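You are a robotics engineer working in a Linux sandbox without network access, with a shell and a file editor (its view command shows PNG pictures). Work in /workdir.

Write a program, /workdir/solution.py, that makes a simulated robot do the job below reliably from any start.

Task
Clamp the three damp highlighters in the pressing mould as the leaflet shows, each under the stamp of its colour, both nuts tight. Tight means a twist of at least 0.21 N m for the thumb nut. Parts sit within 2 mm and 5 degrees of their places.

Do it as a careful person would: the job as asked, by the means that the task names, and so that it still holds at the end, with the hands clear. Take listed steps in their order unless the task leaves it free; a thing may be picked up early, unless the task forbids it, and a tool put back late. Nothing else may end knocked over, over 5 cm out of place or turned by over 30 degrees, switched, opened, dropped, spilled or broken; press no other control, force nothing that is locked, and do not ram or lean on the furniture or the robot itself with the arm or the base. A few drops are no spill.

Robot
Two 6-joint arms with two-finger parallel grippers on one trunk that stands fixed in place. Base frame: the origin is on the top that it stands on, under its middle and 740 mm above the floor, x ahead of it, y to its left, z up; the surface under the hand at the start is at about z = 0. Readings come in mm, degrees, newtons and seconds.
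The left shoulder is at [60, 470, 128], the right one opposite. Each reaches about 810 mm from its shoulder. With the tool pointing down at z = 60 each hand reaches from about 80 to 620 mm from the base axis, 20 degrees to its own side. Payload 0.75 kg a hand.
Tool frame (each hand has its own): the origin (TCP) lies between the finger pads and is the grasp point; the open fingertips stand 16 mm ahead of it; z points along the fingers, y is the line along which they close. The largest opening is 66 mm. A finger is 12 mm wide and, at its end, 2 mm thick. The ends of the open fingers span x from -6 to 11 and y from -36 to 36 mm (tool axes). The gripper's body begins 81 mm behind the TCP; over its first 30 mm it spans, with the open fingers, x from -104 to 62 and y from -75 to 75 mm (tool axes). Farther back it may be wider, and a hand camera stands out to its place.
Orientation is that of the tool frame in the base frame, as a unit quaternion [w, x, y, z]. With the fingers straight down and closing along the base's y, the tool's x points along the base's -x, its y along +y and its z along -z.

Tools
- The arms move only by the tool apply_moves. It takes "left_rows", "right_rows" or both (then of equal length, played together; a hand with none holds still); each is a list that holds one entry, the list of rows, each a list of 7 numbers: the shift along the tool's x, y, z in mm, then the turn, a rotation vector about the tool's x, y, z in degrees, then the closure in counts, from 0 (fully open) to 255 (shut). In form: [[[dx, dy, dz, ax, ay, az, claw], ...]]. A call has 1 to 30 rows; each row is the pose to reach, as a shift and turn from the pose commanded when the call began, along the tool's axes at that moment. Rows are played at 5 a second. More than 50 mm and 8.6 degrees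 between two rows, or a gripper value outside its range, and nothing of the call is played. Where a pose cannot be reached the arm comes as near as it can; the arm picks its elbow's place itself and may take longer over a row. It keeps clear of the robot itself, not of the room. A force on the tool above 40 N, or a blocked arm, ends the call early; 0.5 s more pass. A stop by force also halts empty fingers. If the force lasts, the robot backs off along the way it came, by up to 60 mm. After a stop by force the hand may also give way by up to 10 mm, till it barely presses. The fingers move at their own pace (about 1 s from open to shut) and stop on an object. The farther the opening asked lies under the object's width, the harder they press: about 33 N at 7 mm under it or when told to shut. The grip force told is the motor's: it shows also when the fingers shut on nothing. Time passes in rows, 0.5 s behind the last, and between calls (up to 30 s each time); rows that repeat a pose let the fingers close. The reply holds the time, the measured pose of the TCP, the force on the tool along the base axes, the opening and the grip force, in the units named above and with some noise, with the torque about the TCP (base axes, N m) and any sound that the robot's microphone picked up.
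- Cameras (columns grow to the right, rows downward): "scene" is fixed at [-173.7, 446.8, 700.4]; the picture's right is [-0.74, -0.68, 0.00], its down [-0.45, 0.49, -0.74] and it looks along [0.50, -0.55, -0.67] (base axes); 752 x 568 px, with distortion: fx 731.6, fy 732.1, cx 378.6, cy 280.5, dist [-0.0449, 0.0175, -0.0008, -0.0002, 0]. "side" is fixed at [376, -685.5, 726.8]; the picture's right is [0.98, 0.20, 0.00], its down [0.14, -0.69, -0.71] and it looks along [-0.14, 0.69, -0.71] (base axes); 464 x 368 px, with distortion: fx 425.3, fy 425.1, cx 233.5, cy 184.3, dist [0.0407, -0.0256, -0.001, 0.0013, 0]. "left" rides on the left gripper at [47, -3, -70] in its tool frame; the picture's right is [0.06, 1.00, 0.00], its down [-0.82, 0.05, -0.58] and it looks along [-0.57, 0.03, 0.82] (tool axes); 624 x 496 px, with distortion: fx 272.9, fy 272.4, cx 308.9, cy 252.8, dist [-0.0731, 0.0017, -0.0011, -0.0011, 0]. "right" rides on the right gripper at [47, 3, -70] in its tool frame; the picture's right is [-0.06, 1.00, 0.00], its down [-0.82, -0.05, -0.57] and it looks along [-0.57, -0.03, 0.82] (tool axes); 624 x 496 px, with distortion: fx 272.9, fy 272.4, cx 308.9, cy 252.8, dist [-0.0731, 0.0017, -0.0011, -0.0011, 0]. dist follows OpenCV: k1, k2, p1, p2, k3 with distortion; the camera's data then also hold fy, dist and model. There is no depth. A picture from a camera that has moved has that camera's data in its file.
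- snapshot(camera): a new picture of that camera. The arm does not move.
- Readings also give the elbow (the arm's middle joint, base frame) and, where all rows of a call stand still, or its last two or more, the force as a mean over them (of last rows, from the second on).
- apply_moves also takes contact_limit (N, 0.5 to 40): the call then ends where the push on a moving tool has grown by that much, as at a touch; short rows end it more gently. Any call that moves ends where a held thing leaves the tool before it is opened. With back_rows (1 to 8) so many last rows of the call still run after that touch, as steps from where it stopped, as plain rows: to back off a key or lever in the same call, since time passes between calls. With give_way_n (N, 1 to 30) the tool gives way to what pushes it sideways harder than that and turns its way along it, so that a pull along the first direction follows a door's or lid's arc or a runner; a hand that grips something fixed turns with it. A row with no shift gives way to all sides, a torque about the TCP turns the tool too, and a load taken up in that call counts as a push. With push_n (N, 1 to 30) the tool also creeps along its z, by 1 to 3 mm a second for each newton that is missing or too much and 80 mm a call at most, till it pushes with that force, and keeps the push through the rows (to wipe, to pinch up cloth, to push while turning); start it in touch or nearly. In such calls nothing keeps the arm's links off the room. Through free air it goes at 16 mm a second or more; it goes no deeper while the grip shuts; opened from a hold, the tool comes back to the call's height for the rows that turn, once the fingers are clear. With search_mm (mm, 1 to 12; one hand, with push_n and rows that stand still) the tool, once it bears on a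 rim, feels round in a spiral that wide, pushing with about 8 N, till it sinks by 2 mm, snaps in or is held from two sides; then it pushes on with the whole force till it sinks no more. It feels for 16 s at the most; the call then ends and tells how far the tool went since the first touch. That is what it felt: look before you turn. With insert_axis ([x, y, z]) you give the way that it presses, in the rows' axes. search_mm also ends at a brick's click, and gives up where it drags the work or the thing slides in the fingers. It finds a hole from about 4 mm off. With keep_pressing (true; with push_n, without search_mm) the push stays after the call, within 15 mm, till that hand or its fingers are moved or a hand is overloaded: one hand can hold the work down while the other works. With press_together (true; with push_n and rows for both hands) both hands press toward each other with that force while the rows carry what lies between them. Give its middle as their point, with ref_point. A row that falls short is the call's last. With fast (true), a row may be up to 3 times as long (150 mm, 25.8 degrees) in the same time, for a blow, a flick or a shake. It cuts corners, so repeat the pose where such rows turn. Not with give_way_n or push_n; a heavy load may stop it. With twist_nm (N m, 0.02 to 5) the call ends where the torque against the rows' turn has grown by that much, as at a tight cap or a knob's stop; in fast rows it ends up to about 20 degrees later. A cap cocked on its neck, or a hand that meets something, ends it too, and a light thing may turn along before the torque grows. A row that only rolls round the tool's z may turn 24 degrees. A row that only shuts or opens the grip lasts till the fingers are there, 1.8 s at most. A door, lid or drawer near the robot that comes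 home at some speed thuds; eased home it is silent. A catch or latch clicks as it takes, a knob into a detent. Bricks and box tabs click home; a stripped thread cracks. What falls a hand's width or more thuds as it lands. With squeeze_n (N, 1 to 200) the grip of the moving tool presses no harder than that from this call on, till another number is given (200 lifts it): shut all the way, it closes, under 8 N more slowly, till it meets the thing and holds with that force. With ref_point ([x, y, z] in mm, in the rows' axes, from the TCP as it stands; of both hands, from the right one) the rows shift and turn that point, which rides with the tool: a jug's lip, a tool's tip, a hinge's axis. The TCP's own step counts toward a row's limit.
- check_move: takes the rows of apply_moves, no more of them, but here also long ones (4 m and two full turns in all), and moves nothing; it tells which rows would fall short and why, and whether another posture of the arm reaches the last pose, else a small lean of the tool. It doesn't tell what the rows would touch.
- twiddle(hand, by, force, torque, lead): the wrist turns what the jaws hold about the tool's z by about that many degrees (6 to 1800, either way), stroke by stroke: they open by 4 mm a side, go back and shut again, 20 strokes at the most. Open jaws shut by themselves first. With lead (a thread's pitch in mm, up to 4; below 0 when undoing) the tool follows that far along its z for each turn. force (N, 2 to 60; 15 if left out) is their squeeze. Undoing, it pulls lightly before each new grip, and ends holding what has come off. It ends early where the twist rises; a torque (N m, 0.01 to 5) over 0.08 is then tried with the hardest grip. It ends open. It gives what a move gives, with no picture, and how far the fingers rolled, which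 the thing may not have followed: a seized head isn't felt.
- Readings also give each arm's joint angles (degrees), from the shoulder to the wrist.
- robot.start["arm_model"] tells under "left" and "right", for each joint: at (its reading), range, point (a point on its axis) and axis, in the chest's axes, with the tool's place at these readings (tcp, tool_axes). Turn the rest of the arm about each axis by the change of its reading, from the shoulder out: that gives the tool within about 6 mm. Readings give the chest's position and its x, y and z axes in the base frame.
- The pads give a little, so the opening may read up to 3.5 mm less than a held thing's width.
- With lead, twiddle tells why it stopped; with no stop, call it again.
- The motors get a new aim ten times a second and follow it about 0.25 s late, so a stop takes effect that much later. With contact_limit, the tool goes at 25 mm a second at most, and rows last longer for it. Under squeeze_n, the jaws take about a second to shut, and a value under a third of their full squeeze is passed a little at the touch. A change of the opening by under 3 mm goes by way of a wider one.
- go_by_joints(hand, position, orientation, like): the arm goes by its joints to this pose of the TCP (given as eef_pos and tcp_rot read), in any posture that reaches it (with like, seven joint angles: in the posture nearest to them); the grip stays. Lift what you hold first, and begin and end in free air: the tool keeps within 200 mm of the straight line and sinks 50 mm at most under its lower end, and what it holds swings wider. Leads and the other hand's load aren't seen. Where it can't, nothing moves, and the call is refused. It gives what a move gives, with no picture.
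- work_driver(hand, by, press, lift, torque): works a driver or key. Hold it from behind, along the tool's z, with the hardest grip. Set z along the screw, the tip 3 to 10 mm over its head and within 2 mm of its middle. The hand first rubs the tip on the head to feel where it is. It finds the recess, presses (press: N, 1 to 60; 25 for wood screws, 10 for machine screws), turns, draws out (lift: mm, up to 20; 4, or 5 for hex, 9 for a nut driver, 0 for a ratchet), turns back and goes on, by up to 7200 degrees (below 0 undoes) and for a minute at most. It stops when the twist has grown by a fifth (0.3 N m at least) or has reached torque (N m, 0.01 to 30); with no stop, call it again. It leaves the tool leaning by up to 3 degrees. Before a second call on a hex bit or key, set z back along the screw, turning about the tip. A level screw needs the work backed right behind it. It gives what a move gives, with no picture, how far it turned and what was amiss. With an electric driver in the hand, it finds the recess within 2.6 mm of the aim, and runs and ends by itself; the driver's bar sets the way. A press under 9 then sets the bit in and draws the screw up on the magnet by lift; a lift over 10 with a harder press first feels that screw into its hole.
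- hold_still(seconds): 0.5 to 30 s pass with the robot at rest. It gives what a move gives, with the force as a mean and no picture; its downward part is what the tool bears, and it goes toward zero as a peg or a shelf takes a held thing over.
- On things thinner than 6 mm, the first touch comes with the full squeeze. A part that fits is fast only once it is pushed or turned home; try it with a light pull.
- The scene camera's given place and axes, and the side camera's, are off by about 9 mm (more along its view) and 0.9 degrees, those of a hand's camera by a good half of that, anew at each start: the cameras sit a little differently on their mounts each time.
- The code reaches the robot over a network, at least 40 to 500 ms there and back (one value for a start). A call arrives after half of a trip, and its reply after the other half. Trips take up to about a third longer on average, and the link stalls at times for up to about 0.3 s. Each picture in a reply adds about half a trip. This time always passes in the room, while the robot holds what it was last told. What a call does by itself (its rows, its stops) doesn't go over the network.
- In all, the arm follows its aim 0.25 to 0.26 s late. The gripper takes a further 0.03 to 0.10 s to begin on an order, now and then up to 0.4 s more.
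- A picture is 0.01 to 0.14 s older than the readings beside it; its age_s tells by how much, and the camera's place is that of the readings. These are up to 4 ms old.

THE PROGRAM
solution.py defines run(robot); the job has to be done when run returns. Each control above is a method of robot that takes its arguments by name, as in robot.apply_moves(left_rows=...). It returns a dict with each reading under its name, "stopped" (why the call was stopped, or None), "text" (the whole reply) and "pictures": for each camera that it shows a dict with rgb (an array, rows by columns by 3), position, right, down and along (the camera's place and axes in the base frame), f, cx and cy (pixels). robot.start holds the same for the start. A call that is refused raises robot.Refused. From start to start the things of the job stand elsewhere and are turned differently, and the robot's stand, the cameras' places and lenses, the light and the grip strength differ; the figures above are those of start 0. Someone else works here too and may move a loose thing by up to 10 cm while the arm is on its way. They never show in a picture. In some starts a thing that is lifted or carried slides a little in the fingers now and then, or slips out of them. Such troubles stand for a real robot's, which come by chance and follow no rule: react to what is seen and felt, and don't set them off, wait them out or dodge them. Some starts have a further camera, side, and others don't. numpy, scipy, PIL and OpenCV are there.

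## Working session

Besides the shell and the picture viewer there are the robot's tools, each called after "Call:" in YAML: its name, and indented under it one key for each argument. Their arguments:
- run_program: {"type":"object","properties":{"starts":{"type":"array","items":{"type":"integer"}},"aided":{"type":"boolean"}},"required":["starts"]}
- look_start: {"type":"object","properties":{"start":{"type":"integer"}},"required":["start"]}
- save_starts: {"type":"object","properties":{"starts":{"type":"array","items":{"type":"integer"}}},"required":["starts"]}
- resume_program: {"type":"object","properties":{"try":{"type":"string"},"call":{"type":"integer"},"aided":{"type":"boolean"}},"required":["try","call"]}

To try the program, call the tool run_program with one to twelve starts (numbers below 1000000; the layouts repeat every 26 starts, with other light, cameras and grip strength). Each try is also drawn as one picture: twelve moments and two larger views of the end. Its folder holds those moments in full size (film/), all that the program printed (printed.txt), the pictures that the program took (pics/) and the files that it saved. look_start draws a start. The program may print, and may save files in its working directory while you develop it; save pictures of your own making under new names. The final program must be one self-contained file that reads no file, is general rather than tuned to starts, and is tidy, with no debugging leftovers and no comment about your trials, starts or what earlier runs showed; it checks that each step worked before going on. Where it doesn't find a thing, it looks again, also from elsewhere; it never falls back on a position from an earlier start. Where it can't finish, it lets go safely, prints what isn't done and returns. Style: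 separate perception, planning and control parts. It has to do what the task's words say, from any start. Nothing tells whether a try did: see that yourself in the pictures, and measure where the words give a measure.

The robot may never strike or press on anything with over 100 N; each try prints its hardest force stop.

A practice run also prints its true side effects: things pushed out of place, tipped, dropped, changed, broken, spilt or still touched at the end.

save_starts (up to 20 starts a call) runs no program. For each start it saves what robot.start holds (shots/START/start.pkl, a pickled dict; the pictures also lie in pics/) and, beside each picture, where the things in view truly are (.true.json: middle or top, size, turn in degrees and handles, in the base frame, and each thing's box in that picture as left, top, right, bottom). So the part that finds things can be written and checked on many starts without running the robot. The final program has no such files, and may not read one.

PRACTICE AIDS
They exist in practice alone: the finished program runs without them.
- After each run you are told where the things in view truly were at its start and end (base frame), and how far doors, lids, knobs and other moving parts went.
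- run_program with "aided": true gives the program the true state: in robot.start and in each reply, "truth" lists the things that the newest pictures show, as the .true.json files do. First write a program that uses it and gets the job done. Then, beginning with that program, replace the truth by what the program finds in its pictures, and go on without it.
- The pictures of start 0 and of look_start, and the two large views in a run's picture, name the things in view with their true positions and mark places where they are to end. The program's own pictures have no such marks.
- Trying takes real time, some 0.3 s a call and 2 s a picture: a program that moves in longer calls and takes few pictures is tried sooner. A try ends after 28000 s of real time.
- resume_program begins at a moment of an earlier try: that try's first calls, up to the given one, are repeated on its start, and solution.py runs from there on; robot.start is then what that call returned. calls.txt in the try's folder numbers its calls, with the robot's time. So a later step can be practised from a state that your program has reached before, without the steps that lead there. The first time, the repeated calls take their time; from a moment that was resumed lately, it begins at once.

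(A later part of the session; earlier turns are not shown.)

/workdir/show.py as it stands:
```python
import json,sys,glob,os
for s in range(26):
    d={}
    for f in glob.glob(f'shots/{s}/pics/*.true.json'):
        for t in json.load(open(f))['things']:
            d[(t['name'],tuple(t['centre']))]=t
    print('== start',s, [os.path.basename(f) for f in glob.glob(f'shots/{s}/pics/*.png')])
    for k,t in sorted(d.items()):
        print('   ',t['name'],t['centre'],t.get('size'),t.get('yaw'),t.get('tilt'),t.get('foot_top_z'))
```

```bash
cd /workdir; python3 show.py | tail -n +226 | grep -v -e 'damp' -e cloth| cut -c1-100; python3 -c "
from PIL import Image
ims=[Image.open(f'shots/{s}/pics/000_scene.png') for s in range(26)]
print([i.size for i in ims])
for k in range(0,26,6):
    W=Image.new('RGB',(3*752,2*568))
    for j,i in enumerate(ims[k:k+6]): W.paste(i.resize((752,568)),((j%3)*752,(j//3)*568))
    W.save(f'pics/m{k}.png')
"
```

```text
== start 15 ['000_scene.png', '000_left.png', '000_right.png', '000_side.png']
    bronze stamp [134.0, -95.0, 16.0] [42.0, 42.0, 32.0] 6.0 0 [0.0, 32.0]
    clamp bar [245.0, -60.0, 13.0] [198.0, 26.0, 10.0] -90.0 0 [8.0, 18.0]
    gold stamp [289.0, -349.0, 22.0] [42.0, 42.0, 32.0] -34.0 18 [-3.0, 46.0]
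    grey work board [350.0, -60.0, 8.0] [560.0, 280.0, 15.0] -90.0 0 [0.0, 15.0]
    guide plate [450.0, -60.0, 14.0] [198.0, 56.0, 12.0] -90.0 0 [8.0, 20.0]
    mould base [345.0, -60.0, 46.0] [210.0, 84.0, 76.0] -90.0 0 [8.0, 84.0]
    mould leaflet [608.0, -55.0, 133.0] [420.0, 193.0, 265.0] -91.0 0 [0.0, 265.0]
    rose stamp [341.0, -226.0, 24.0] [42.0, 42.0, 32.0] -36.0 0 [8.0, 40.0]
    thumb nut [213.0, -238.0, 17.0] [30.0, 30.0, 17.0] 105.0 0 [8.0, 25.0]
    thumb nut [360.0, -385.0, 9.0] [30.0, 30.0, 17.0] -20.0 0 [0.0, 17.0]
== start 16 ['000_scene.png', '000_left.png', '000_right.png', '000_side.png']
    bronze stamp [176.0, -266.0, 24.0] [42.0, 42.0, 32.0] -30.0 0 [8.0, 40.0]
    clamp bar [195.0, -10.0, 13.0] [198.0, 26.0, 10.0] -90.0 0 [8.0, 18.0]
    gold stamp [383.0, -204.0, 24.0] [42.0, 42.0, 32.0] 124.0 0 [8.0, 40.0]
    grey work board [300.0, -10.0, 8.0] [560.0, 280.0, 15.0] -90.0 0 [0.0, 15.0]
    guide plate [410.0, 31.0, 14.0] [198.0, 56.0, 12.0] -98.0 0 [8.0, 20.0]
    mould base [295.0, -10.0, 46.0] [210.0, 84.0, 76.0] -90.0 0 [8.0, 84.0]
    mould leaflet [565.0, -10.0, 133.0] [420.0, 193.0, 265.0] -90.0 0 [0.0, 265.0]
    rose stamp [104.0, -174.0, 16.0] [42.0, 42.0, 32.0] 136.0 0 [0.0, 32.0]
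    thumb nut [323.0, -182.0, 17.0] [30.0, 30.0, 17.0] -171.0 0 [8.0, 25.0]
    thumb nut [364.0, -376.0, 9.0] [30.0, 30.0, 17.0] 54.0 0 [0.0, 17.0]
== start 17 ['000_scene.png', '000_left.png', '000_right.png', '000_side.png']
    bronze stamp [336.0, -214.0, 24.0] [42.0, 42.0, 32.0] 11.0 0 [8.0, 40.0]
    clamp bar [194.0, -28.0, 11.0] [198.0, 26.0, 10.0] 105.0 9 [0.0, 21.0]
    gold stamp [112.0, -183.0, 16.0] [42.0, 42.0, 32.0] -11.0 0 [0.0, 32.0]
    grey work board [350.0, -60.0, 8.0] [560.0, 280.0, 15.0] -90.0 0 [0.0, 15.0]
    guide plate [450.0, -60.0, 14.0] [198.0, 56.0, 12.0] -90.0 0 [8.0, 20.0]
    mould base [345.0, -60.0, 46.0] [210.0, 84.0, 76.0] -90.0 0 [8.0, 84.0]
    mould leaflet [615.0, -60.0, 133.0] [420.0, 193.0, 265.0] -90.0 0 [0.0, 265.0]
    rose stamp [266.0, -215.0, 24.0] [42.0, 42.0, 32.0] 120.0 0 [8.0, 40.0]
    thumb nut [266.0, -146.0, 17.0] [30.0, 30.0, 17.0] -1.0 0 [8.0, 25.0]
    thumb nut [435.0, -316.0, 17.0] [30.0, 30.0, 17.0] -121.0 0 [8.0, 25.0]
== start 18 ['000_scene.png', '000_left.png', '000_right.png', '000_side.png']
    bronze stamp [119.0, -79.0, 16.0] [42.0, 42.0, 32.0] 16.0 0 [0.0, 32.0]
    clamp bar [101.0, 74.0, 5.0] [198.0, 26.0, 10.0] 80.0 0 [0.0, 10.0]
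    gold stamp [402.0, -284.0, 24.0] [42.0, 42.0, 32.0] -70.0 0 [8.0, 40.0]
    grey work board [300.0, -10.0, 8.0] [560.0, 280.0, 15.0] -90.0 0 [0.0, 15.0]
    guide plate [400.0, -10.0, 14.0] [198.0, 56.0, 12.0] -90.0 0 [8.0, 20.0]
    mould base [295.0, -10.0, 46.0] [210.0, 84.0, 76.0] -90.0 0 [8.0, 84.0]
    mould leaflet [553.0, 37.0, 133.0] [420.0, 193.0, 265.0] -90.0 0 [0.0, 265.0]
    rose stamp [242.0, -326.0, 16.0] [42.0, 42.0, 32.0] -116.0 0 [0.0, 32.0]
    thumb nut [82.0, -198.0, 9.0] [30.0, 30.0, 17.0] 171.0 0 [0.0, 17.0]
    thumb nut [346.0, -149.0, 17.0] [30.0, 30.0, 17.0] -165.0 0 [8.0, 25.0]
== start 19 ['000_scene.png', '000_left.png', '000_right.png', '000_side.png']
    bronze stamp [115.0, -182.0, 16.0] [42.0, 42.0, 32.0] 64.0 0 [0.0, 32.0]
    clamp bar [256.0, -80.0, 13.0] [198.0, 26.0, 10.0] 82.0 0 [8.0, 18.0]
    gold stamp [147.0, 14.0, 16.0] [42.0, 42.0, 32.0] 36.0 0 [0.0, 32.0]
    grey work board [350.0, -60.0, 8.0] [560.0, 280.0, 15.0] -90.0 0 [0.0, 15.0]
    guide plate [450.0, -60.0, 14.0] [198.0, 56.0, 12.0] -90.0 0 [8.0, 20.0]
    mould base [345.0, -60.0, 46.0] [210.0, 84.0, 76.0] -90.0 0 [8.0, 84.0]
    mould leaflet [608.0, -68.0, 133.0] [420.0, 193.0, 265.0] -90.0 0 [0.0, 265.0]
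    rose stamp [125.0, -62.0, 16.0] [42.0, 42.0, 32.0] -20.0 0 [0.0, 32.0]
    thumb nut [287.0, -358.0, 9.0] [30.0, 30.0, 17.0] 16.0 0 [0.0, 17.0]
    thumb nut [441.0, -193.0, 17.0] [30.0, 30.0, 17.0] -82.0 0 [8.0, 25.0]
== start 20 ['000_scene.png', '000_left.png', '000_right.png', '000_side.png']
    bronze stamp [90.0, 35.0, 16.0] [42.0, 42.0, 32.0] -150.0 0 [0.0, 32.0]
    clamp bar [206.0, 4.0, 13.0] [198.0, 26.0, 10.0] -100.0 0 [8.0, 18.0]
    gold stamp [307.0, -237.0, 24.0] [42.0, 42.0, 32.0] -92.0 0 [8.0, 40.0]
    grey work board [300.0, -10.0, 8.0] [560.0, 280.0, 15.0] -90.0 0 [0.0, 15.0]
    guide plate [400.0, -10.0, 14.0] [198.0, 56.0, 12.0] -90.0 0 [8.0, 20.0]
    mould base [295.0, -10.0, 46.0] [210.0, 84.0, 76.0] -90.0 0 [8.0, 84.0]
    mould leaflet [559.0, -14.0, 133.0] [420.0, 193.0, 265.0] -89.0 0 [0.0, 265.0]
    rose stamp [400.0, -318.0, 16.0] [42.0, 42.0, 32.0] 90.0 0 [0.0, 32.0]
    thumb nut [162.0, -188.0, 17.0] [30.0, 30.0, 17.0] -108.0 0 [8.0, 25.0]
    thumb nut [260.0, -152.0, 17.0] [30.0, 30.0, 17.0] -153.0 0 [8.0, 25.0]
== start 21 ['000_scene.png', '000_left.png', '000_right.png', '000_side.png']
    bronze stamp [367.0, -207.0, 24.0] [42.0, 42.0, 32.0] -30.0 0 [8.0, 40.0]
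    clamp bar [195.0, -60.0, 13.0] [198.0, 26.0, 10.0] -90.0 0 [8.0, 18.0]
    gold stamp [170.0, -371.0, 16.0] [42.0, 42.0, 32.0] -158.0 0 [0.0, 32.0]
    grey work board [300.0, -60.0, 8.0] [560.0, 280.0, 15.0] -90.0 0 [0.0, 15.0]
    guide plate [116.0, 92.0, 10.0] [198.0, 56.0, 12.0] -79.0 5 [0.0, 20.0]
    mould base [295.0, -60.0, 46.0] [210.0, 84.0, 76.0] -90.0 0 [8.0, 84.0]
    mould leaflet [561.0, -91.0, 133.0] [420.0, 193.0, 265.0] -89.0 0 [0.0, 265.0]
    rose stamp [372.0, -420.0, 16.0] [42.0, 42.0, 32.0] 99.0 0 [0.0, 32.0]
    thumb nut [305.0, -375.0, 9.0] [30.0, 30.0, 17.0] 25.0 0 [0.0, 17.0]
    thumb nut [410.0, -120.0, 17.0] [30.0, 30.0, 17.0] -159.0 0 [8.0, 25.0]
== start 22 ['000_scene.png', '000_left.png', '000_right.png', '000_side.png']
    bronze stamp [189.0, -156.0, 24.0] [42.0, 42.0, 32.0] -57.0 0 [8.0, 40.0]
    clamp bar [195.0, -10.0, 13.0] [198.0, 26.0, 10.0] -90.0 0 [8.0, 18.0]
    gold stamp [313.0, -288.0, 24.0] [42.0, 42.0, 32.0] 2.0 0 [8.0, 40.0]
    grey work board [300.0, -10.0, 8.0] [560.0, 280.0, 15.0] -90.0 0 [0.0, 15.0]
    guide plate [400.0, -10.0, 14.0] [198.0, 56.0, 12.0] -90.0 0 [8.0, 20.0]
    mould base [295.0, -10.0, 46.0] [210.0, 84.0, 76.0] -90.0 0 [8.0, 84.0]
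    mould leaflet [562.0, 12.0, 133.0] [420.0, 193.0, 265.0] -91.0 0 [0.0, 265.0]
    rose stamp [424.0, -309.0, 20.0] [42.0, 42.0, 32.0] -64.0 12 [-2.0, 42.0]
    thumb nut [249.0, -238.0, 17.0] [30.0, 30.0, 17.0] 169.0 0 [8.0, 25.0]
    thumb nut [370.0, -194.0, 17.0] [30.0, 30.0, 17.0] 10.0 0 [8.0, 25.0]
== start 23 ['000_scene.png', '000_left.png', '000_right.png', '000_side.png']
    bronze stamp [202.0, 108.0, 22.0] [42.0, 42.0, 32.0] 17.0 19 [-2.0, 46.0]
    clamp bar [260.0, -315.0, 5.0] [198.0, 26.0, 10.0] 179.0 0 [0.0, 10.0]
    gold stamp [265.0, -18.0, 24.0] [42.0, 42.0, 32.0] 104.0 0 [8.0, 40.0]
    grey work board [350.0, -10.0, 8.0] [560.0, 280.0, 15.0] -90.0 0 [0.0, 15.0]
    guide plate [450.0, -10.0, 14.0] [198.0, 56.0, 12.0] -90.0 0 [8.0, 20.0]
    mould base [345.0, -10.0, 46.0] [210.0, 84.0, 76.0] -90.0 0 [8.0, 84.0]
    mould leaflet [609.0, 8.0, 133.0] [420.0, 193.0, 265.0] -90.0 0 [0.0, 265.0]
    rose stamp [499.0, -259.0, 21.0] [42.0, 42.0, 32.0] -85.0 18 [-1.0, 44.0]
    thumb nut [223.0, -83.0, 17.0] [30.0, 30.0, 17.0] 50.0 0 [8.0, 25.0]
    thumb nut [413.0, -346.0, 9.0] [30.0, 30.0, 17.0] 72.0 0 [0.0, 17.0]
== start 24 ['000_scene.png', '000_left.png', '000_right.png', '000_side.png']
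    bronze stamp [411.0, -168.0, 24.0] [42.0, 42.0, 32.0] 164.0 0 [8.0, 40.0]
    clamp bar [387.0, 255.0, 13.0] [198.0, 26.0, 10.0] -5.0 0 [8.0, 18.0]
    gold stamp [201.0, -165.0, 24.0] [42.0, 42.0, 32.0] -109.0 0 [8.0, 40.0]
    grey work board [300.0, -10.0, 8.0] [560.0, 280.0, 15.0] -90.0 0 [0.0, 15.0]
    guide plate [400.0, -10.0, 14.0] [198.0, 56.0, 12.0] -90.0 0 [8.0, 20.0]
    mould base [295.0, -10.0, 46.0] [210.0, 84.0, 76.0] -90.0 0 [8.0, 84.0]
    mould leaflet [565.0, -10.0, 133.0] [420.0, 193.0, 265.0] -90.0 0 [0.0, 265.0]
    rose stamp [248.0, -313.0, 16.0] [42.0, 42.0, 32.0] 111.0 0 [0.0, 32.0]
    thumb nut [313.0, -210.0, 17.0] [30.0, 30.0, 17.0] -6.0 0 [8.0, 25.0]
    thumb nut [371.0, -344.0, 9.0] [30.0, 30.0, 17.0] -160.0 0 [0.0, 17.0]
== start 25 ['000_scene.png', '000_left.png', '000_right.png', '000_side.png']
    bronze stamp [105.0, -20.0, 16.0] [42.0, 42.0, 32.0] 45.0 0 [0.0, 32.0]
    clamp bar [245.0, -60.0, 13.0] [198.0, 26.0, 10.0] -90.0 0 [8.0, 18.0]
    gold stamp [473.0, -248.0, 24.0] [42.0, 42.0, 32.0] -152.0 0 [8.0, 40.0]
    grey work board [350.0, -60.0, 8.0] [560.0, 280.0, 15.0] -90.0 0 [0.0, 15.0]
    guide plate [450.0, -60.0, 14.0] [198.0, 56.0, 12.0] -90.0 0 [8.0, 20.0]
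    mould base [345.0, -60.0, 46.0] [210.0, 84.0, 76.0] -90.0 0 [8.0, 84.0]
    mould leaflet [617.0, -47.0, 133.0] [420.0, 193.0, 265.0] -90.0 0 [0.0, 265.0]
    rose stamp [196.0, -240.0, 21.0] [42.0, 42.0, 32.0] 148.0 15 [-2.0, 43.0]
    thumb nut [270.0, -327.0, 17.0] [30.0, 30.0, 17.0] -17.0 0 [8.0, 25.0]
    thumb nut [294.0, -245.0, 17.0] [30.0, 30.0, 17.0] -46.0 0 [8.0, 25.0]
[(752, 568), (752, 568), (752, 568), (752, 568), (752, 568), (752, 568), (752, 568), (752, 568), (752, 568), (752, 568), (752, 568), (752, 568), (752, 568), (752, 568), (752, 568), (752, 568), (752, 568), (752, 568), (752, 568), (752, 568), (752, 568), (752, 568), (752, 568), (752, 568), (752, 568), (752, 568)]
```

View /workdir/pics/m0.png

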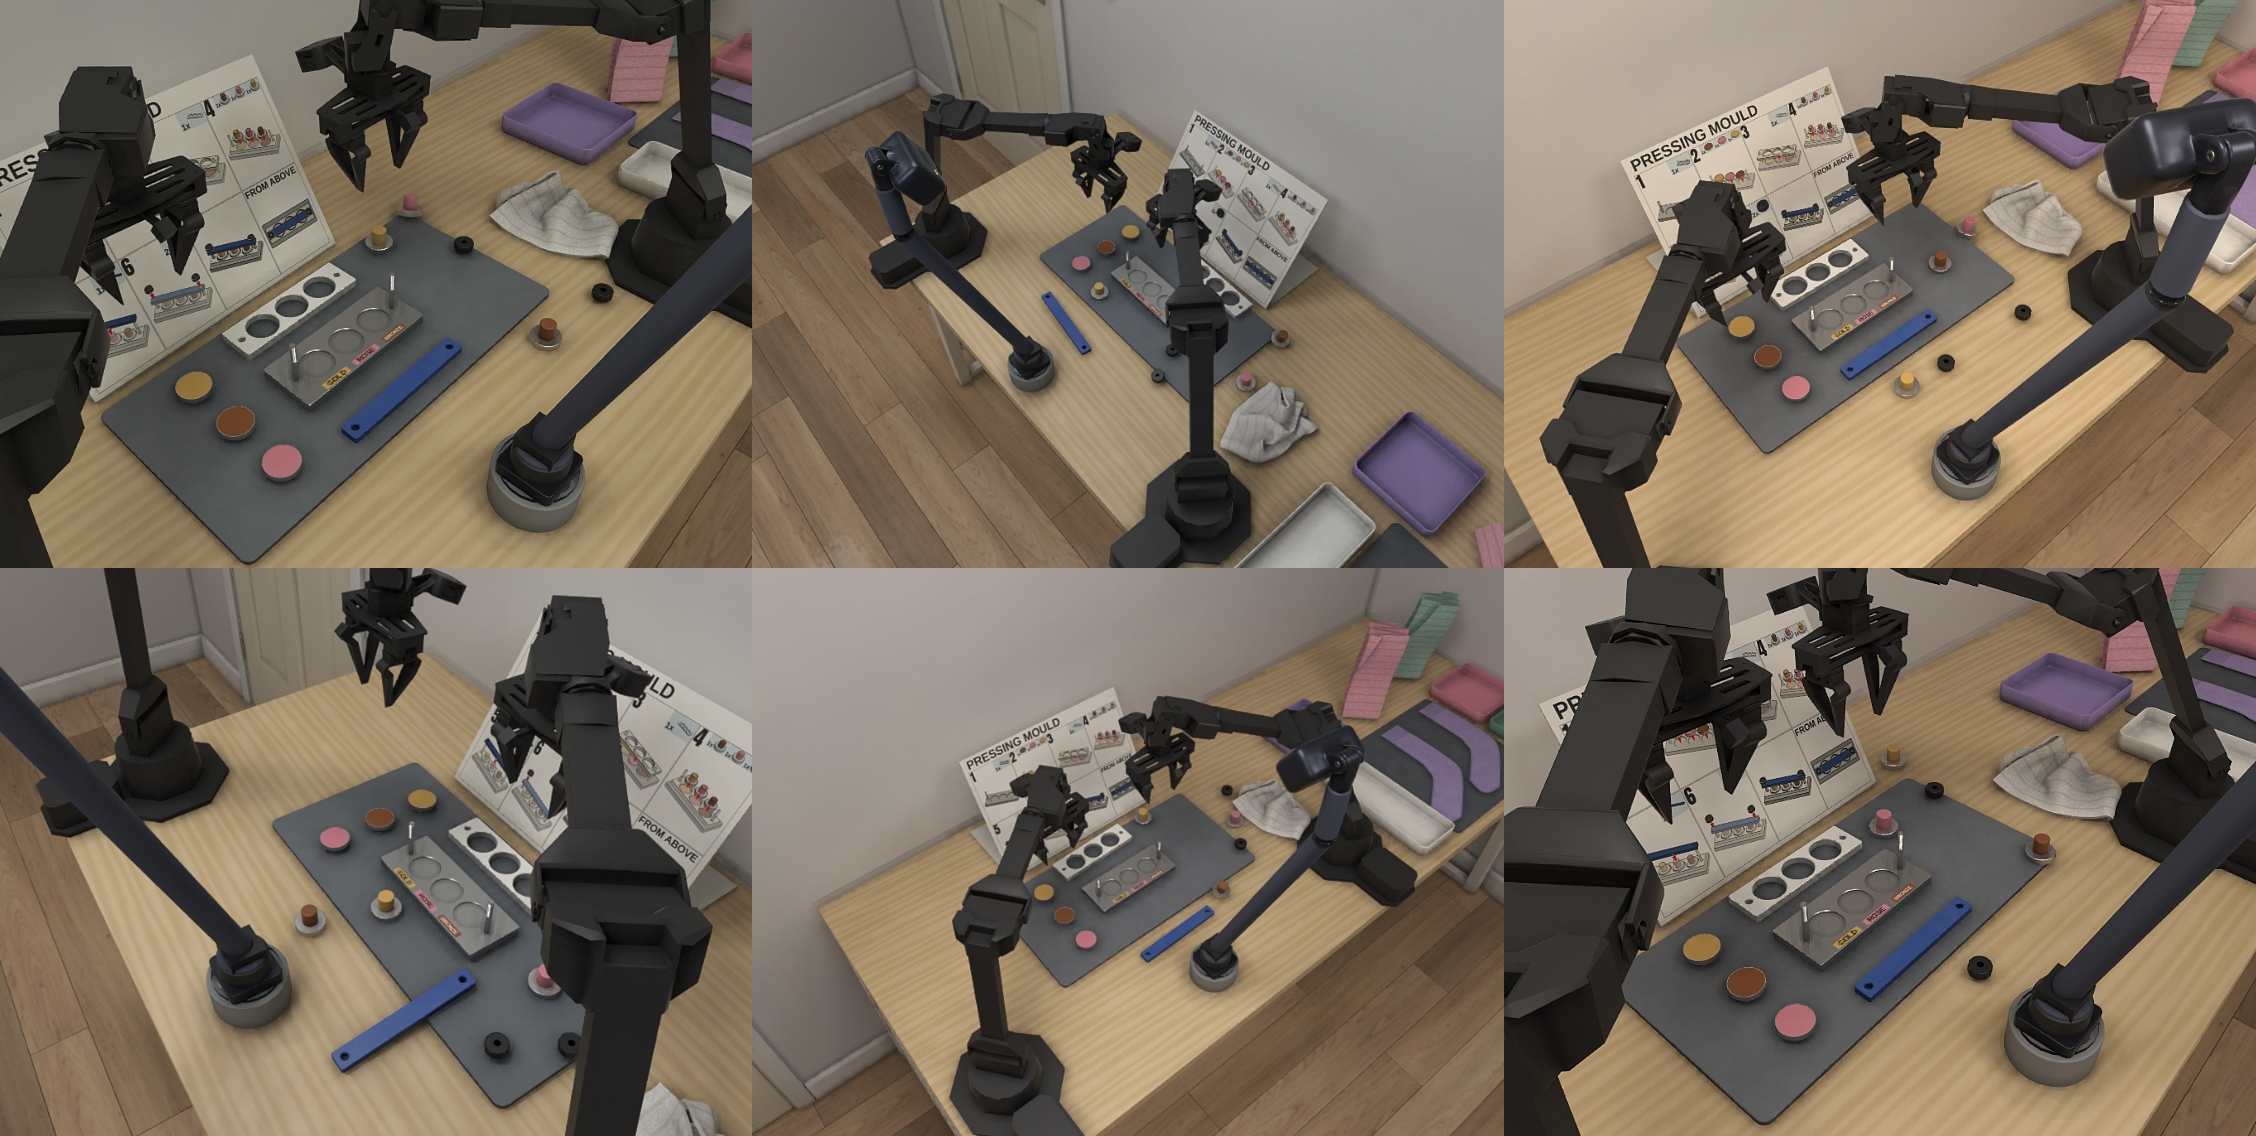

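```bash
cd /workdir; mkdir -p dev; cat > dev/base.py <<'E'
import numpy as np, pickle, time
from scipy.spatial.transform import Rotation as Rot
from PIL import Image

def qrot(q): return Rot.from_quat([q[1],q[2],q[3],q[0]]).as_matrix()
DOWN=np.diag([-1.,1.,-1.])
def Rz(a): return Rot.from_euler('z',a,degrees=True).as_matrix()
def Ry(a): return Rot.from_euler('y',a,degrees=True).as_matrix()
def Rx(a): return Rot.from_euler('x',a,degrees=True).as_matrix()

class Arm:
    def __init__(s,robot,name):
        s.r=robot; s.n=name; s.last=robot.start
        s.p=np.array(robot.start[name+'_eef_pos'],float); s.R=qrot(robot.start[name+'_tcp_rot']); s.claw=0
    def pos(s): return np.array(s.last[s.n+'_eef_pos'],float)
    def rot(s): return qrot(s.last[s.n+'_tcp_rot'])
    def go(s,p=None,R=None,claw=None,step=30,astep=8,hold=0,**kw):
        p=s.p if p is None else np.array(p,float); R=s.R if R is None else R
        claw=s.claw if claw is None else claw
        while True:
            d=s.R.T@(p-s.p); rv=Rot.from_matrix(s.R.T@R).as_rotvec(degrees=True)
            n=int(max(1,np.ceil(np.linalg.norm(d)/step),np.ceil(np.linalg.norm(rv)/astep)))
            m=min(n,30-hold)
            rows=[[*(d*k/n),*(rv*k/n),claw] for k in range(1,m+1)]
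            rows+= [rows[-1]]*hold
            s.last=s.r.apply_moves(**{s.n+'_rows':[[list(map(float,r)) for r in rows]]},**kw)
            s.p=s.p+s.R@(d*m/n); s.R=s.R@Rot.from_rotvec(rv*m/n,degrees=True).as_matrix(); s.claw=claw
            if m==n or s.last['stopped']: break
        print(s.n,'cmd',s.p.round(1),'at',s.pos(),'rot err',Rot.from_matrix(s.rot()@s.R.T).as_rotvec(degrees=True).round(2),'F',s.last[s.n+'_contact_force'],'M',s.last[s.n+'_moment'],'w',s.last[s.n+'_gripper_width'],'stop',s.last['stopped'],'t',s.last['time_s'],list(s.last.get('pictures',{}).keys()))
        return s.last
LOG=[]
def snap(robot,cam,tag):
    r=robot.snapshot(camera=cam)
    Image.fromarray(r['pictures'][cam]['rgb']).save(f'{tag}.png')
    pickle.dump(r,open(f'{tag}.pkl','wb'))
    return r
E
cat > dev/e1.py <<'E'
def run(robot):
    L=Arm(robot,'left'); R=Arm(robot,'right')
    print(robot.start.get('truth'))
    r=L.go([250,330,250]); print(r['text']); print(r.keys())
    r=R.go([330,-10,240],Ry(-20)@DOWN)
    r=snap(robot,'right','leaf1'); print(r['text']); print(r.keys())
    R.go([390,120,200],Ry(-20)@DOWN); snap(robot,'right','leaf2')
    R.go([390,-20,200],Ry(-20)@DOWN); snap(robot,'right','leaf3')
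    R.go([300,-10,200],DOWN); snap(robot,'right','a1')
    R.go([295,-10,130],DOWN); snap(robot,'right','a2')
    R.go([260,-10,130],Ry(25)@DOWN); snap(robot,'right','a3')
    R.go([400,-10,80],DOWN); snap(robot,'right','a4')
    R.go([409,-196,80],DOWN); snap(robot,'right','a5')
    R.go([308,-274,60],DOWN); snap(robot,'right','a6')
    R.go([195,-10,120],DOWN)
    R.go([195,-10,60],DOWN); snap(robot,'right','a7')
    R.go([250,-250,200],DOWN)
    L.go([300,168,70],DOWN); snap(robot,'left','a8')
    L.go(claw=255,hold=5);snap(robot,'left','a9')
    snap(robot,'scene','a10')
E
cat dev/base.py dev/e1.py > solution.py
```

```text
(no output)
```

Call:
run_program:
  starts: [0]
  aided: true

```text
start 0: the program ran to its end; ended at 37 s after 28 calls; force stops 0; side effects: none; picture: runs/003_start0/film.png
truly, at the start (base frame, mm): damp gold pan middle [380.0, 168.0, 19.0], turned 90.0 degrees; gold stamp middle [409.0, -196.0, 24.0], turned -56.0 degrees; damp rose pan middle [220.0, 168.0, 19.0], turned 90.0 degrees; rose stamp middle [433.0, -296.0, 22.0], turned 137.0 degrees; damp bronze pan middle [300.0, 168.0, 19.0], turned 90.0 degrees; bronze stamp middle [117.0, -206.0, 16.0], turned 38.0 degrees; guide plate middle [400.0, -10.0, 14.0], turned -90.0 degrees; clamp bar middle [195.0, -10.0, 13.0], turned -90.0 degrees; thumb nut middle [103.0, -329.0, 9.0], turned -165.0 degrees; thumb nut middle [308.0, -274.0, 17.0], turned 81.0 degrees; mould base middle [295.0, -10.0, 46.0], turned -90.0 degrees; grey work board middle [300.0, -10.0, 8.0], turned -90.0 degrees; mould leaflet middle [559.0, 52.0, 133.0], turned -89.0 degrees; white wash cloth middle [255.0, -442.0, 19.0]
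truly, at the end (base frame, mm): damp gold pan middle [380.0, 168.0, 19.0], turned 90.0 degrees; gold stamp middle [409.0, -196.0, 24.0], turned -56.0 degrees; damp rose pan middle [220.0, 168.0, 19.0], turned 90.0 degrees; rose stamp middle [433.0, -296.0, 22.0], turned 137.0 degrees; damp bronze pan middle [300.0, 168.0, 19.0], turned 90.0 degrees; bronze stamp middle [117.0, -206.0, 16.0], turned 38.0 degrees; guide plate middle [400.0, -10.0, 14.0], turned -90.0 degrees; clamp bar middle [195.0, -10.0, 13.0], turned -90.0 degrees; thumb nut middle [103.0, -329.0, 9.0], turned -165.0 degrees; thumb nut middle [308.0, -274.0, 17.0], turned 81.0 degrees; mould base middle [295.0, -10.0, 46.0], turned -90.0 degrees; grey work board middle [300.0, -10.0, 8.0], turned -90.0 degrees; white wash cloth middle [255.0, -442.0, 19.0]; mould leaflet middle [559.0, 52.0, 133.0], turned -89.0 degrees; white tray middle [75.0, -662.0, 18.0], turned -90.0 degrees
ce', 'left_moment', 'left_gripper_width', 'left_grip_force', 'left_joint angles', 'left_elbow', 'right_eef_pos', 'right_tcp_rot', 'right_contact_force', 'right_moment', 'right_gripper_width', 'right_grip_force', 'right_joint angles', 'right_elbow', "left joints allow a turn about the tool's z of", 'chest position', 'chest axes', 'truth', 'pictures'])
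right cmd [330. -10. 240.] at [328.2 -12.  242.9] rot err [0.07 0.42 0.25] F [-3.5, -7.1, -3.9] M [0.08, -0.01, 0.03] w 65.8 stop None t 3.7 []
taken
dict_keys(['stopped', 'text', 'taken', 'truth', 'pictures'])
right cmd [390. 120. 200.] at [341.2  15.3 235.5] rot err [ 0.25 -0.15 -0.07] F [-1.6, -2.7, -1.0] M [0.12, -0.05, 0.07] w 65.8 stop None t 5.7 []
right cmd [390. -20. 200.] at [ 342.2 -120.7  223.8] rot err [-1.02  0.55 -0.18] F [2.7, 5.0, 1.8] M [-0.09, 0.05, -0.03] w 65.8 stop None t 8.2 []
right cmd [300. -10. 200.] at [ 254.5 -114.6  220.3] rot err [-1.26  0.23  0.  ] F [-1.0, 0.8, -3.1] M [0.1, -0.07, 0.0] w 65.8 stop None t 10.4 []
right cmd [295. -10. 130.] at [ 248.  -114.7  159.5] rot err [-0.46  0.    0.  ] F [1.8, 3.7, 1.0] M [-0.07, 0.04, 0.0] w 65.8 stop None t 12.4 []
right cmd [260. -10. 130.] at [ 210.4 -116.5  164.8] rot err [ 0.27 -0.87  0.17] F [-3.6, -4.5, -1.5] M [0.08, -0.09, -0.04] w 65.8 stop None t 14.7 []
right cmd [400. -10.  80.] at [ 345.5 -117.   115.7] rot err [ 0.11  0.46 -0.  ] F [-2.4, -3.9, -1.1] M [-0.04, 0.11, -0.01] w 65.8 stop None t 17.1 []
right cmd [ 409. -196.   80.] at [ 360.6 -299.3  106.5] rot err [-0.23  1.15  0.23] F [4.0, 1.9, -1.0] M [-0.07, 0.11, 0.0] w 65.8 stop None t 19.9 []
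right cmd [ 308. -274.   60.] at [ 261.2 -376.    91.1] rot err [0.34 0.57 0.23] F [2.5, 1.8, 0.5] M [-0.05, 0.07, 0.04] w 65.8 stop None t 22.2 []
right cmd [195. -10. 120.] at [ 145.9 -118.7  152.8] rot err [ 0.34 -0.34  0.23] F [-1.0, -3.3, -1.4] M [0.12, -0.03, 0.0] w 65.8 stop None t 25.6 []
right cmd [195. -10.  60.] at [ 146.3 -114.1   99.5] rot err [ 0.69 -0.34  0.34] F [0.7, 0.2, 2.9] M [-0.08, 0.07, 0.02] w 65.8 stop None t 26.8 []
right cmd [ 250. -250.  200.] at [ 200.7 -355.3  227.1] rot err [-0.23  0.57  0.23] F [0.2, -0.1, -2.9] M [0.08, -0.09, -0.02] w 65.8 stop None t 30.3 []
left cmd [300. 168.  70.] at [297.9 171.6  73.2] rot err [-0.11 -0.11  0.11] F [-2.2, 3.1, -0.3] M [0.05, 0.05, -0.02] w 65.9 stop None t 32.8 []
left cmd [300. 168.  70.] at [299.  169.8  72.5] rot err [-0.23 -0.11  0.11] F [-1.9, 2.5, -0.7] M [0.01, 0.03, -0.03] w 0.0 stop None t 36.2 []
```

```bash
cd /workdir; ls runs/003_start0 runs/003_start0/*/; head -c 6000 runs/003_start0/printed.txt | tail -c 3500; cat runs/003_start0/calls.txt
```

```text
runs/003_start0:
a1.pkl
a1.png
a10.pkl
a10.png
a2.pkl
a2.png
a3.pkl
a3.png
a4.pkl
a4.png
a5.pkl
a5.png
a6.pkl
a6.png
a7.pkl
a7.png
a8.pkl
a8.png
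a9.pkl
a9.png
calls.txt
film
film.png
leaf1.pkl
leaf1.png
leaf2.pkl
leaf2.png
leaf3.pkl
leaf3.png
pics
printed.txt
solution.py

runs/003_start0/film/:
00_0s.png
01_6s.png
02_6s.png
03_13s.png
04_20s.png
05_20s.png
06_26s.png
07_26s.png
08_33s.png
09_37s.png
10_37s.png
11_37s.png

runs/003_start0/pics/:
000_left.json
000_left.png
000_right.json
000_right.png
000_scene.json
000_scene.png
000_side.json
000_side.png
003_right.json
003_right.png
006_right.json
006_right.png
008_right.json
008_right.png
010_right.json
010_right.png
013_right.json
013_right.png
015_right.json
015_right.png
017_right.json
017_right.png
020_right.json
020_right.png
022_right.json
022_right.png
026_right.json
026_right.png
030_left.json
030_left.png
032_left.json
032_left.png
033_scene.json
033_scene.png
82.0}]
left cmd [250. 330. 250.] at [252.3 327.  249.4] rot err [-0.11  0.11  0.12] F [1.5, -2.3, 1.7] M [-0.07, -0.12, 0.0] w 65.9 stop None t 2.1 []
time_s: 2.1
left_eef_pos: [252.3, 327.0, 249.4]
left_tcp_rot: [-0.006, 0.0, 1.0, 0.003]
left_contact_force: [1.5, -2.3, 1.7]
left_moment: [-0.07, -0.12, 0.0]
left_gripper_width: 65.9
left_grip_force: 0.0
left_joint angles: [36.6, -22.0, 0.0, 108.0, 0.1, 94.8, 36.5]
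left_elbow: [16.1, 504.7, 428.7]
right_eef_pos: [335.4, -115.5, 222.9]
right_tcp_rot: [-0.003, 0.0, 1.0, -0.005]
right_contact_force: [1.3, 1.1, 1.0]
right_moment: [-0.08, 0.12, -0.02]
right_gripper_width: 65.8
right_grip_force: 0.1
right_joint angles: [52.2, 18.7, 0.0, 65.7, -0.1, 96.3, 52.1]
right_elbow: [154.9, -347.2, 393.1]
left joints allow a turn about the tool's z of: [210.0, -130.0]
chest position: [-0.0, 0.1, 127.7]
chest axes: [[1.0, 0.0, 0.0], [0.0, 1.0, 0.0], [0.0, 0.0, 1.0]]
dict_keys(['stopped', 'text', 'time_s', 'left_eef_pos', 'left_tcp_rot', 'left_contact_force', 'left_moment', 'left_gripper_width', 'left_grip_force', 'left_joint angles', 'left_elbow', 'right_eef_pos', 'right_tcp_rot', 'right_contact_force', 'right_moment', 'right_gripper_width', 'right_grip_force', 'right_joint angles', 'right_elbow', "left joints allow a turn about the tool's z of", 'chest position', 'chest axes', 'truth', 'pictures'])
right cmd [330. -10. 240.] at [328.2 -12.  242.9] rot err [0.07 0.42 0.25] F [-3.5, -7.1, -3.9] M [0.08, -0.01, 0.03] w 65.8 stop None t 3.7 []
taken
dict_keys(['stopped', 'text', 'taken', 'truth', 'pictures'])
right cmd [390. 120. 200.] at [341.2  15.3 235.5] rot err [ 0.25 -0.15 -0.07] F [-1.6, -2.7, -1.0] M [0.12, -0.05, 0.07] w 65.8 stop None t 5.7 []
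right cmd [390. -20. 200.] at [ 342.2 -120.7  223.8] rot err [-1.02  0.55 -0.18] F [2.7, 5.0, 1.8] M [-0.09, 0.05, -0.03] w 65.8 stop None t 8.2 []
right cmd [300. -10. 200.] at [ 254.5 -114.6  220.3] rot err [-1.26  0.23  0.  ] F [-1.0, 0.8, -3.1] M [0.1, -0.07, 0.0] w 65.8 stop None t 10.4 []
right cmd [295. -10. 130.] at [ 248.  -114.7  159.5] rot err [-0.46  0.    0.  ] F [1.8, 3.7, 1.0] M [-0.07, 0.04, 0.0] w 65.8 stop None t 12.4 []
right cmd [260. -10. 130.] at [ 210.4 -116.5  164.8] rot err [ 0.27 -0.87  0.17] F [-3.6, -4.5, -1.5] M [0.08, -0.09, -0.04] w 65.8 stop None t 14.7 []
right cmd [400. -10.  80.] at [ 345.5 -117.   115.7] rot err [ 0.11  0.46 -0.  ] F [-2.4, -3.9, -1.1] M [-0.04, 0.11, -0.01] w 65.8 stop None t 17.1 []
right cmd [ 409. -196.   80.] at [ 360.6 -299.3  106.5] rot err [-0.23  1.15  0.23] F [4.0, 1.9, -1.0] M [-0.07, 0.11, 0.0] w 65.8 stop None t 19.9 []
right cmd [ 308. -274.   60.] at [ 261.2 -376.    91.1] rot err [0.34 0.57 0.23] F [2.5, 1.8, 0.5] M [-0.05, 0.07, 0.04] w 65.8 stop None t 22.2 []
right cmd [195. -10. 120.] at [ 145.9 -118.7  152.8] rot err [ 0.34 -0.34  0.23] F [-1.0, -3.3, -1.4] M [0.12, -0.03, 0.0] w 65.8 stop None t 25.6 []
right cmd [195. -10.  60.] at [ 146.3 -114.1   99.5] rot err [ 0.69 -0.34  0.34] F [0.7, 0.2, 2.9] M [-0.08, 0.07, 0.02] w 65.8 stop None t 26.8 []
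right cmd [ 250. -250.  200.] at [ 200.7 -355.3  227.1] rot err [-0.23  0.57  0.23] F [0.2, -0.1, -2.9] M [0.08, -0.09, -0.02] w 65.8 stop None t 30.3 []
left cmd [300. 168.  70.] at [297.9 171.6  73.2] rot err [-0.11 -0.11  0.11] F [-2.2, 3.1, -0.3] M [0.05, 0.05, -0.02] w 65.9 stop None t 32.8 []
left cmd [300. 168.  70.] at [299.  169.8  72.5] rot err [-0.23 -0.11  0.11] F [-1.9, 2.5, -0.7] M [0.01, 0.03, -0.03] w 0.0 stop None t 36.2 []
1 2.1 s apply_moves
2 3.7 s apply_moves
3 3.9 s snapshot
4 5.7 s apply_moves
5 6.0 s snapshot
6 8.2 s apply_moves
7 8.4 s snapshot
8 10.4 s apply_moves
9 10.6 s snapshot
10 12.4 s apply_moves
11 12.7 s snapshot
12 14.7 s apply_moves
13 14.9 s snapshot
14 17.1 s apply_moves
15 17.3 s snapshot
16 19.9 s apply_moves
17 20.1 s snapshot
18 22.2 s apply_moves
19 22.5 s snapshot
20 25.6 s apply_moves
21 26.8 s apply_moves
22 27.0 s snapshot
23 30.3 s apply_moves
24 32.8 s apply_moves
25 33.1 s snapshot
26 36.2 s apply_moves
27 36.4 s snapshot
28 37.1 s snapshot
```

View /workdir/runs/003_start0/film.png

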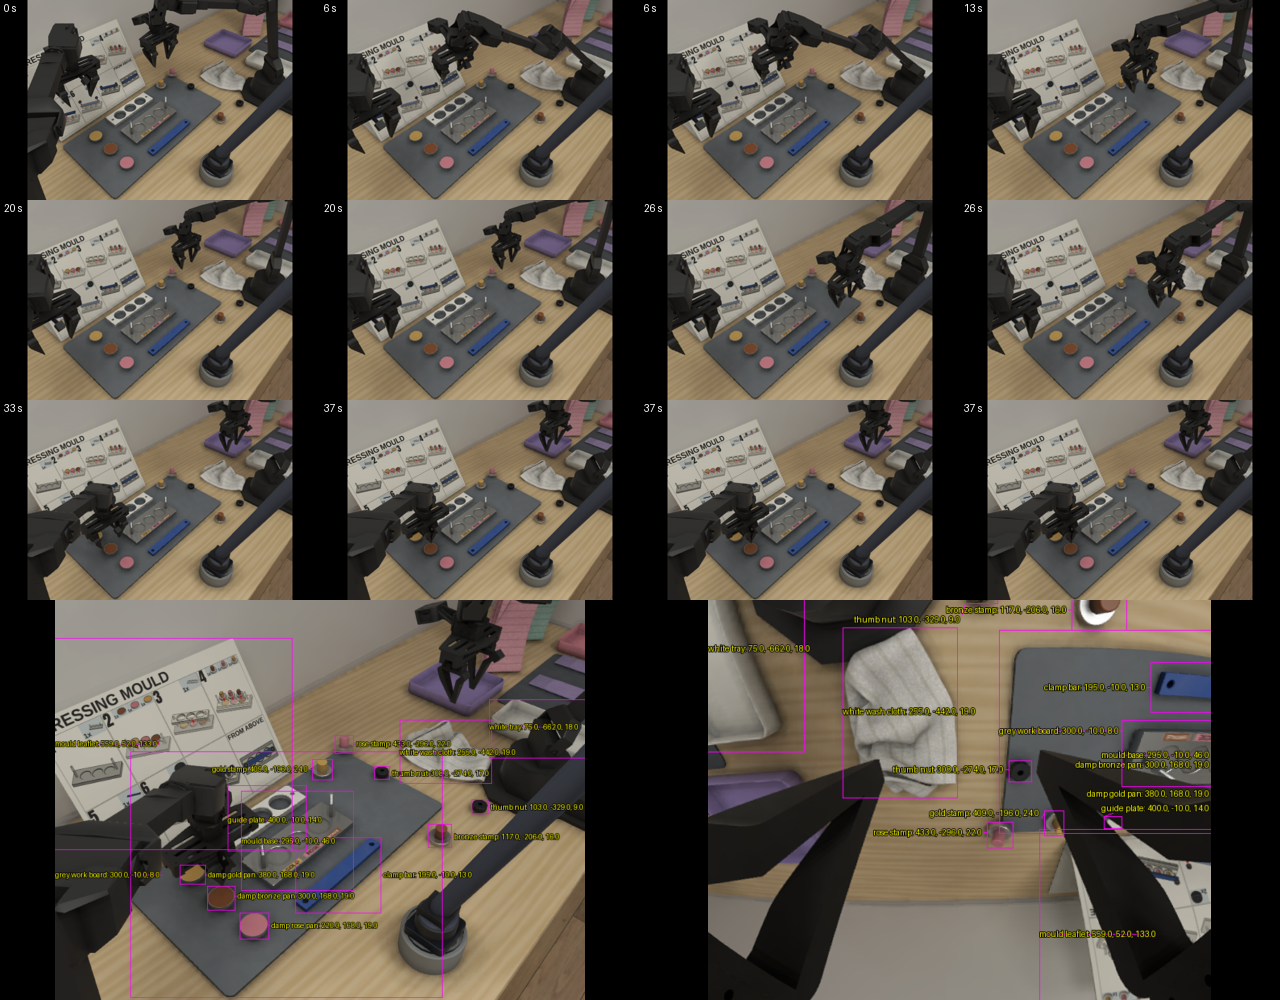

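```bash
cd /workdir; cat > mont.py <<'E'
import sys
from PIL import Image, ImageDraw
out=sys.argv[1]; cols=int(sys.argv[2]); sc=float(sys.argv[3]); fs=sys.argv[4:]
ims=[Image.open(f).convert('RGB') for f in fs]
w=int(max(i.size[0] for i in ims)*sc); h=int(max(i.size[1] for i in ims)*sc)
W=Image.new('RGB',(cols*w,((len(ims)+cols-1)//cols)*h))
for j,i in enumerate(ims):
    i=i.resize((int(i.size[0]*sc),int(i.size[1]*sc)),Image.BICUBIC); ImageDraw.Draw(i).text((3,3),fs[j].split('/')[-1],fill=(255,255,0))
    W.paste(i,((j%cols)*w,(j//cols)*h))
W.save(out)
E
cd runs/003_start0; python3 -c "
from PIL import Image
i=Image.open('leaf2.png').rotate(180); i.resize((1248,992),Image.BICUBIC).save('/workdir/pics/t1.png')
i=Image.open('a10.png').crop((0,40,376,420)); i.resize((376*3,380*3),Image.BICUBIC).save('/workdir/pics/t2.png')
"; python3 /workdir/mont.py /workdir/pics/t3.png 3 1 a1.png a2.png a3.png a4.png a7.png a8.png a9.png a5.png a6.png
```

```text
(no output)
```

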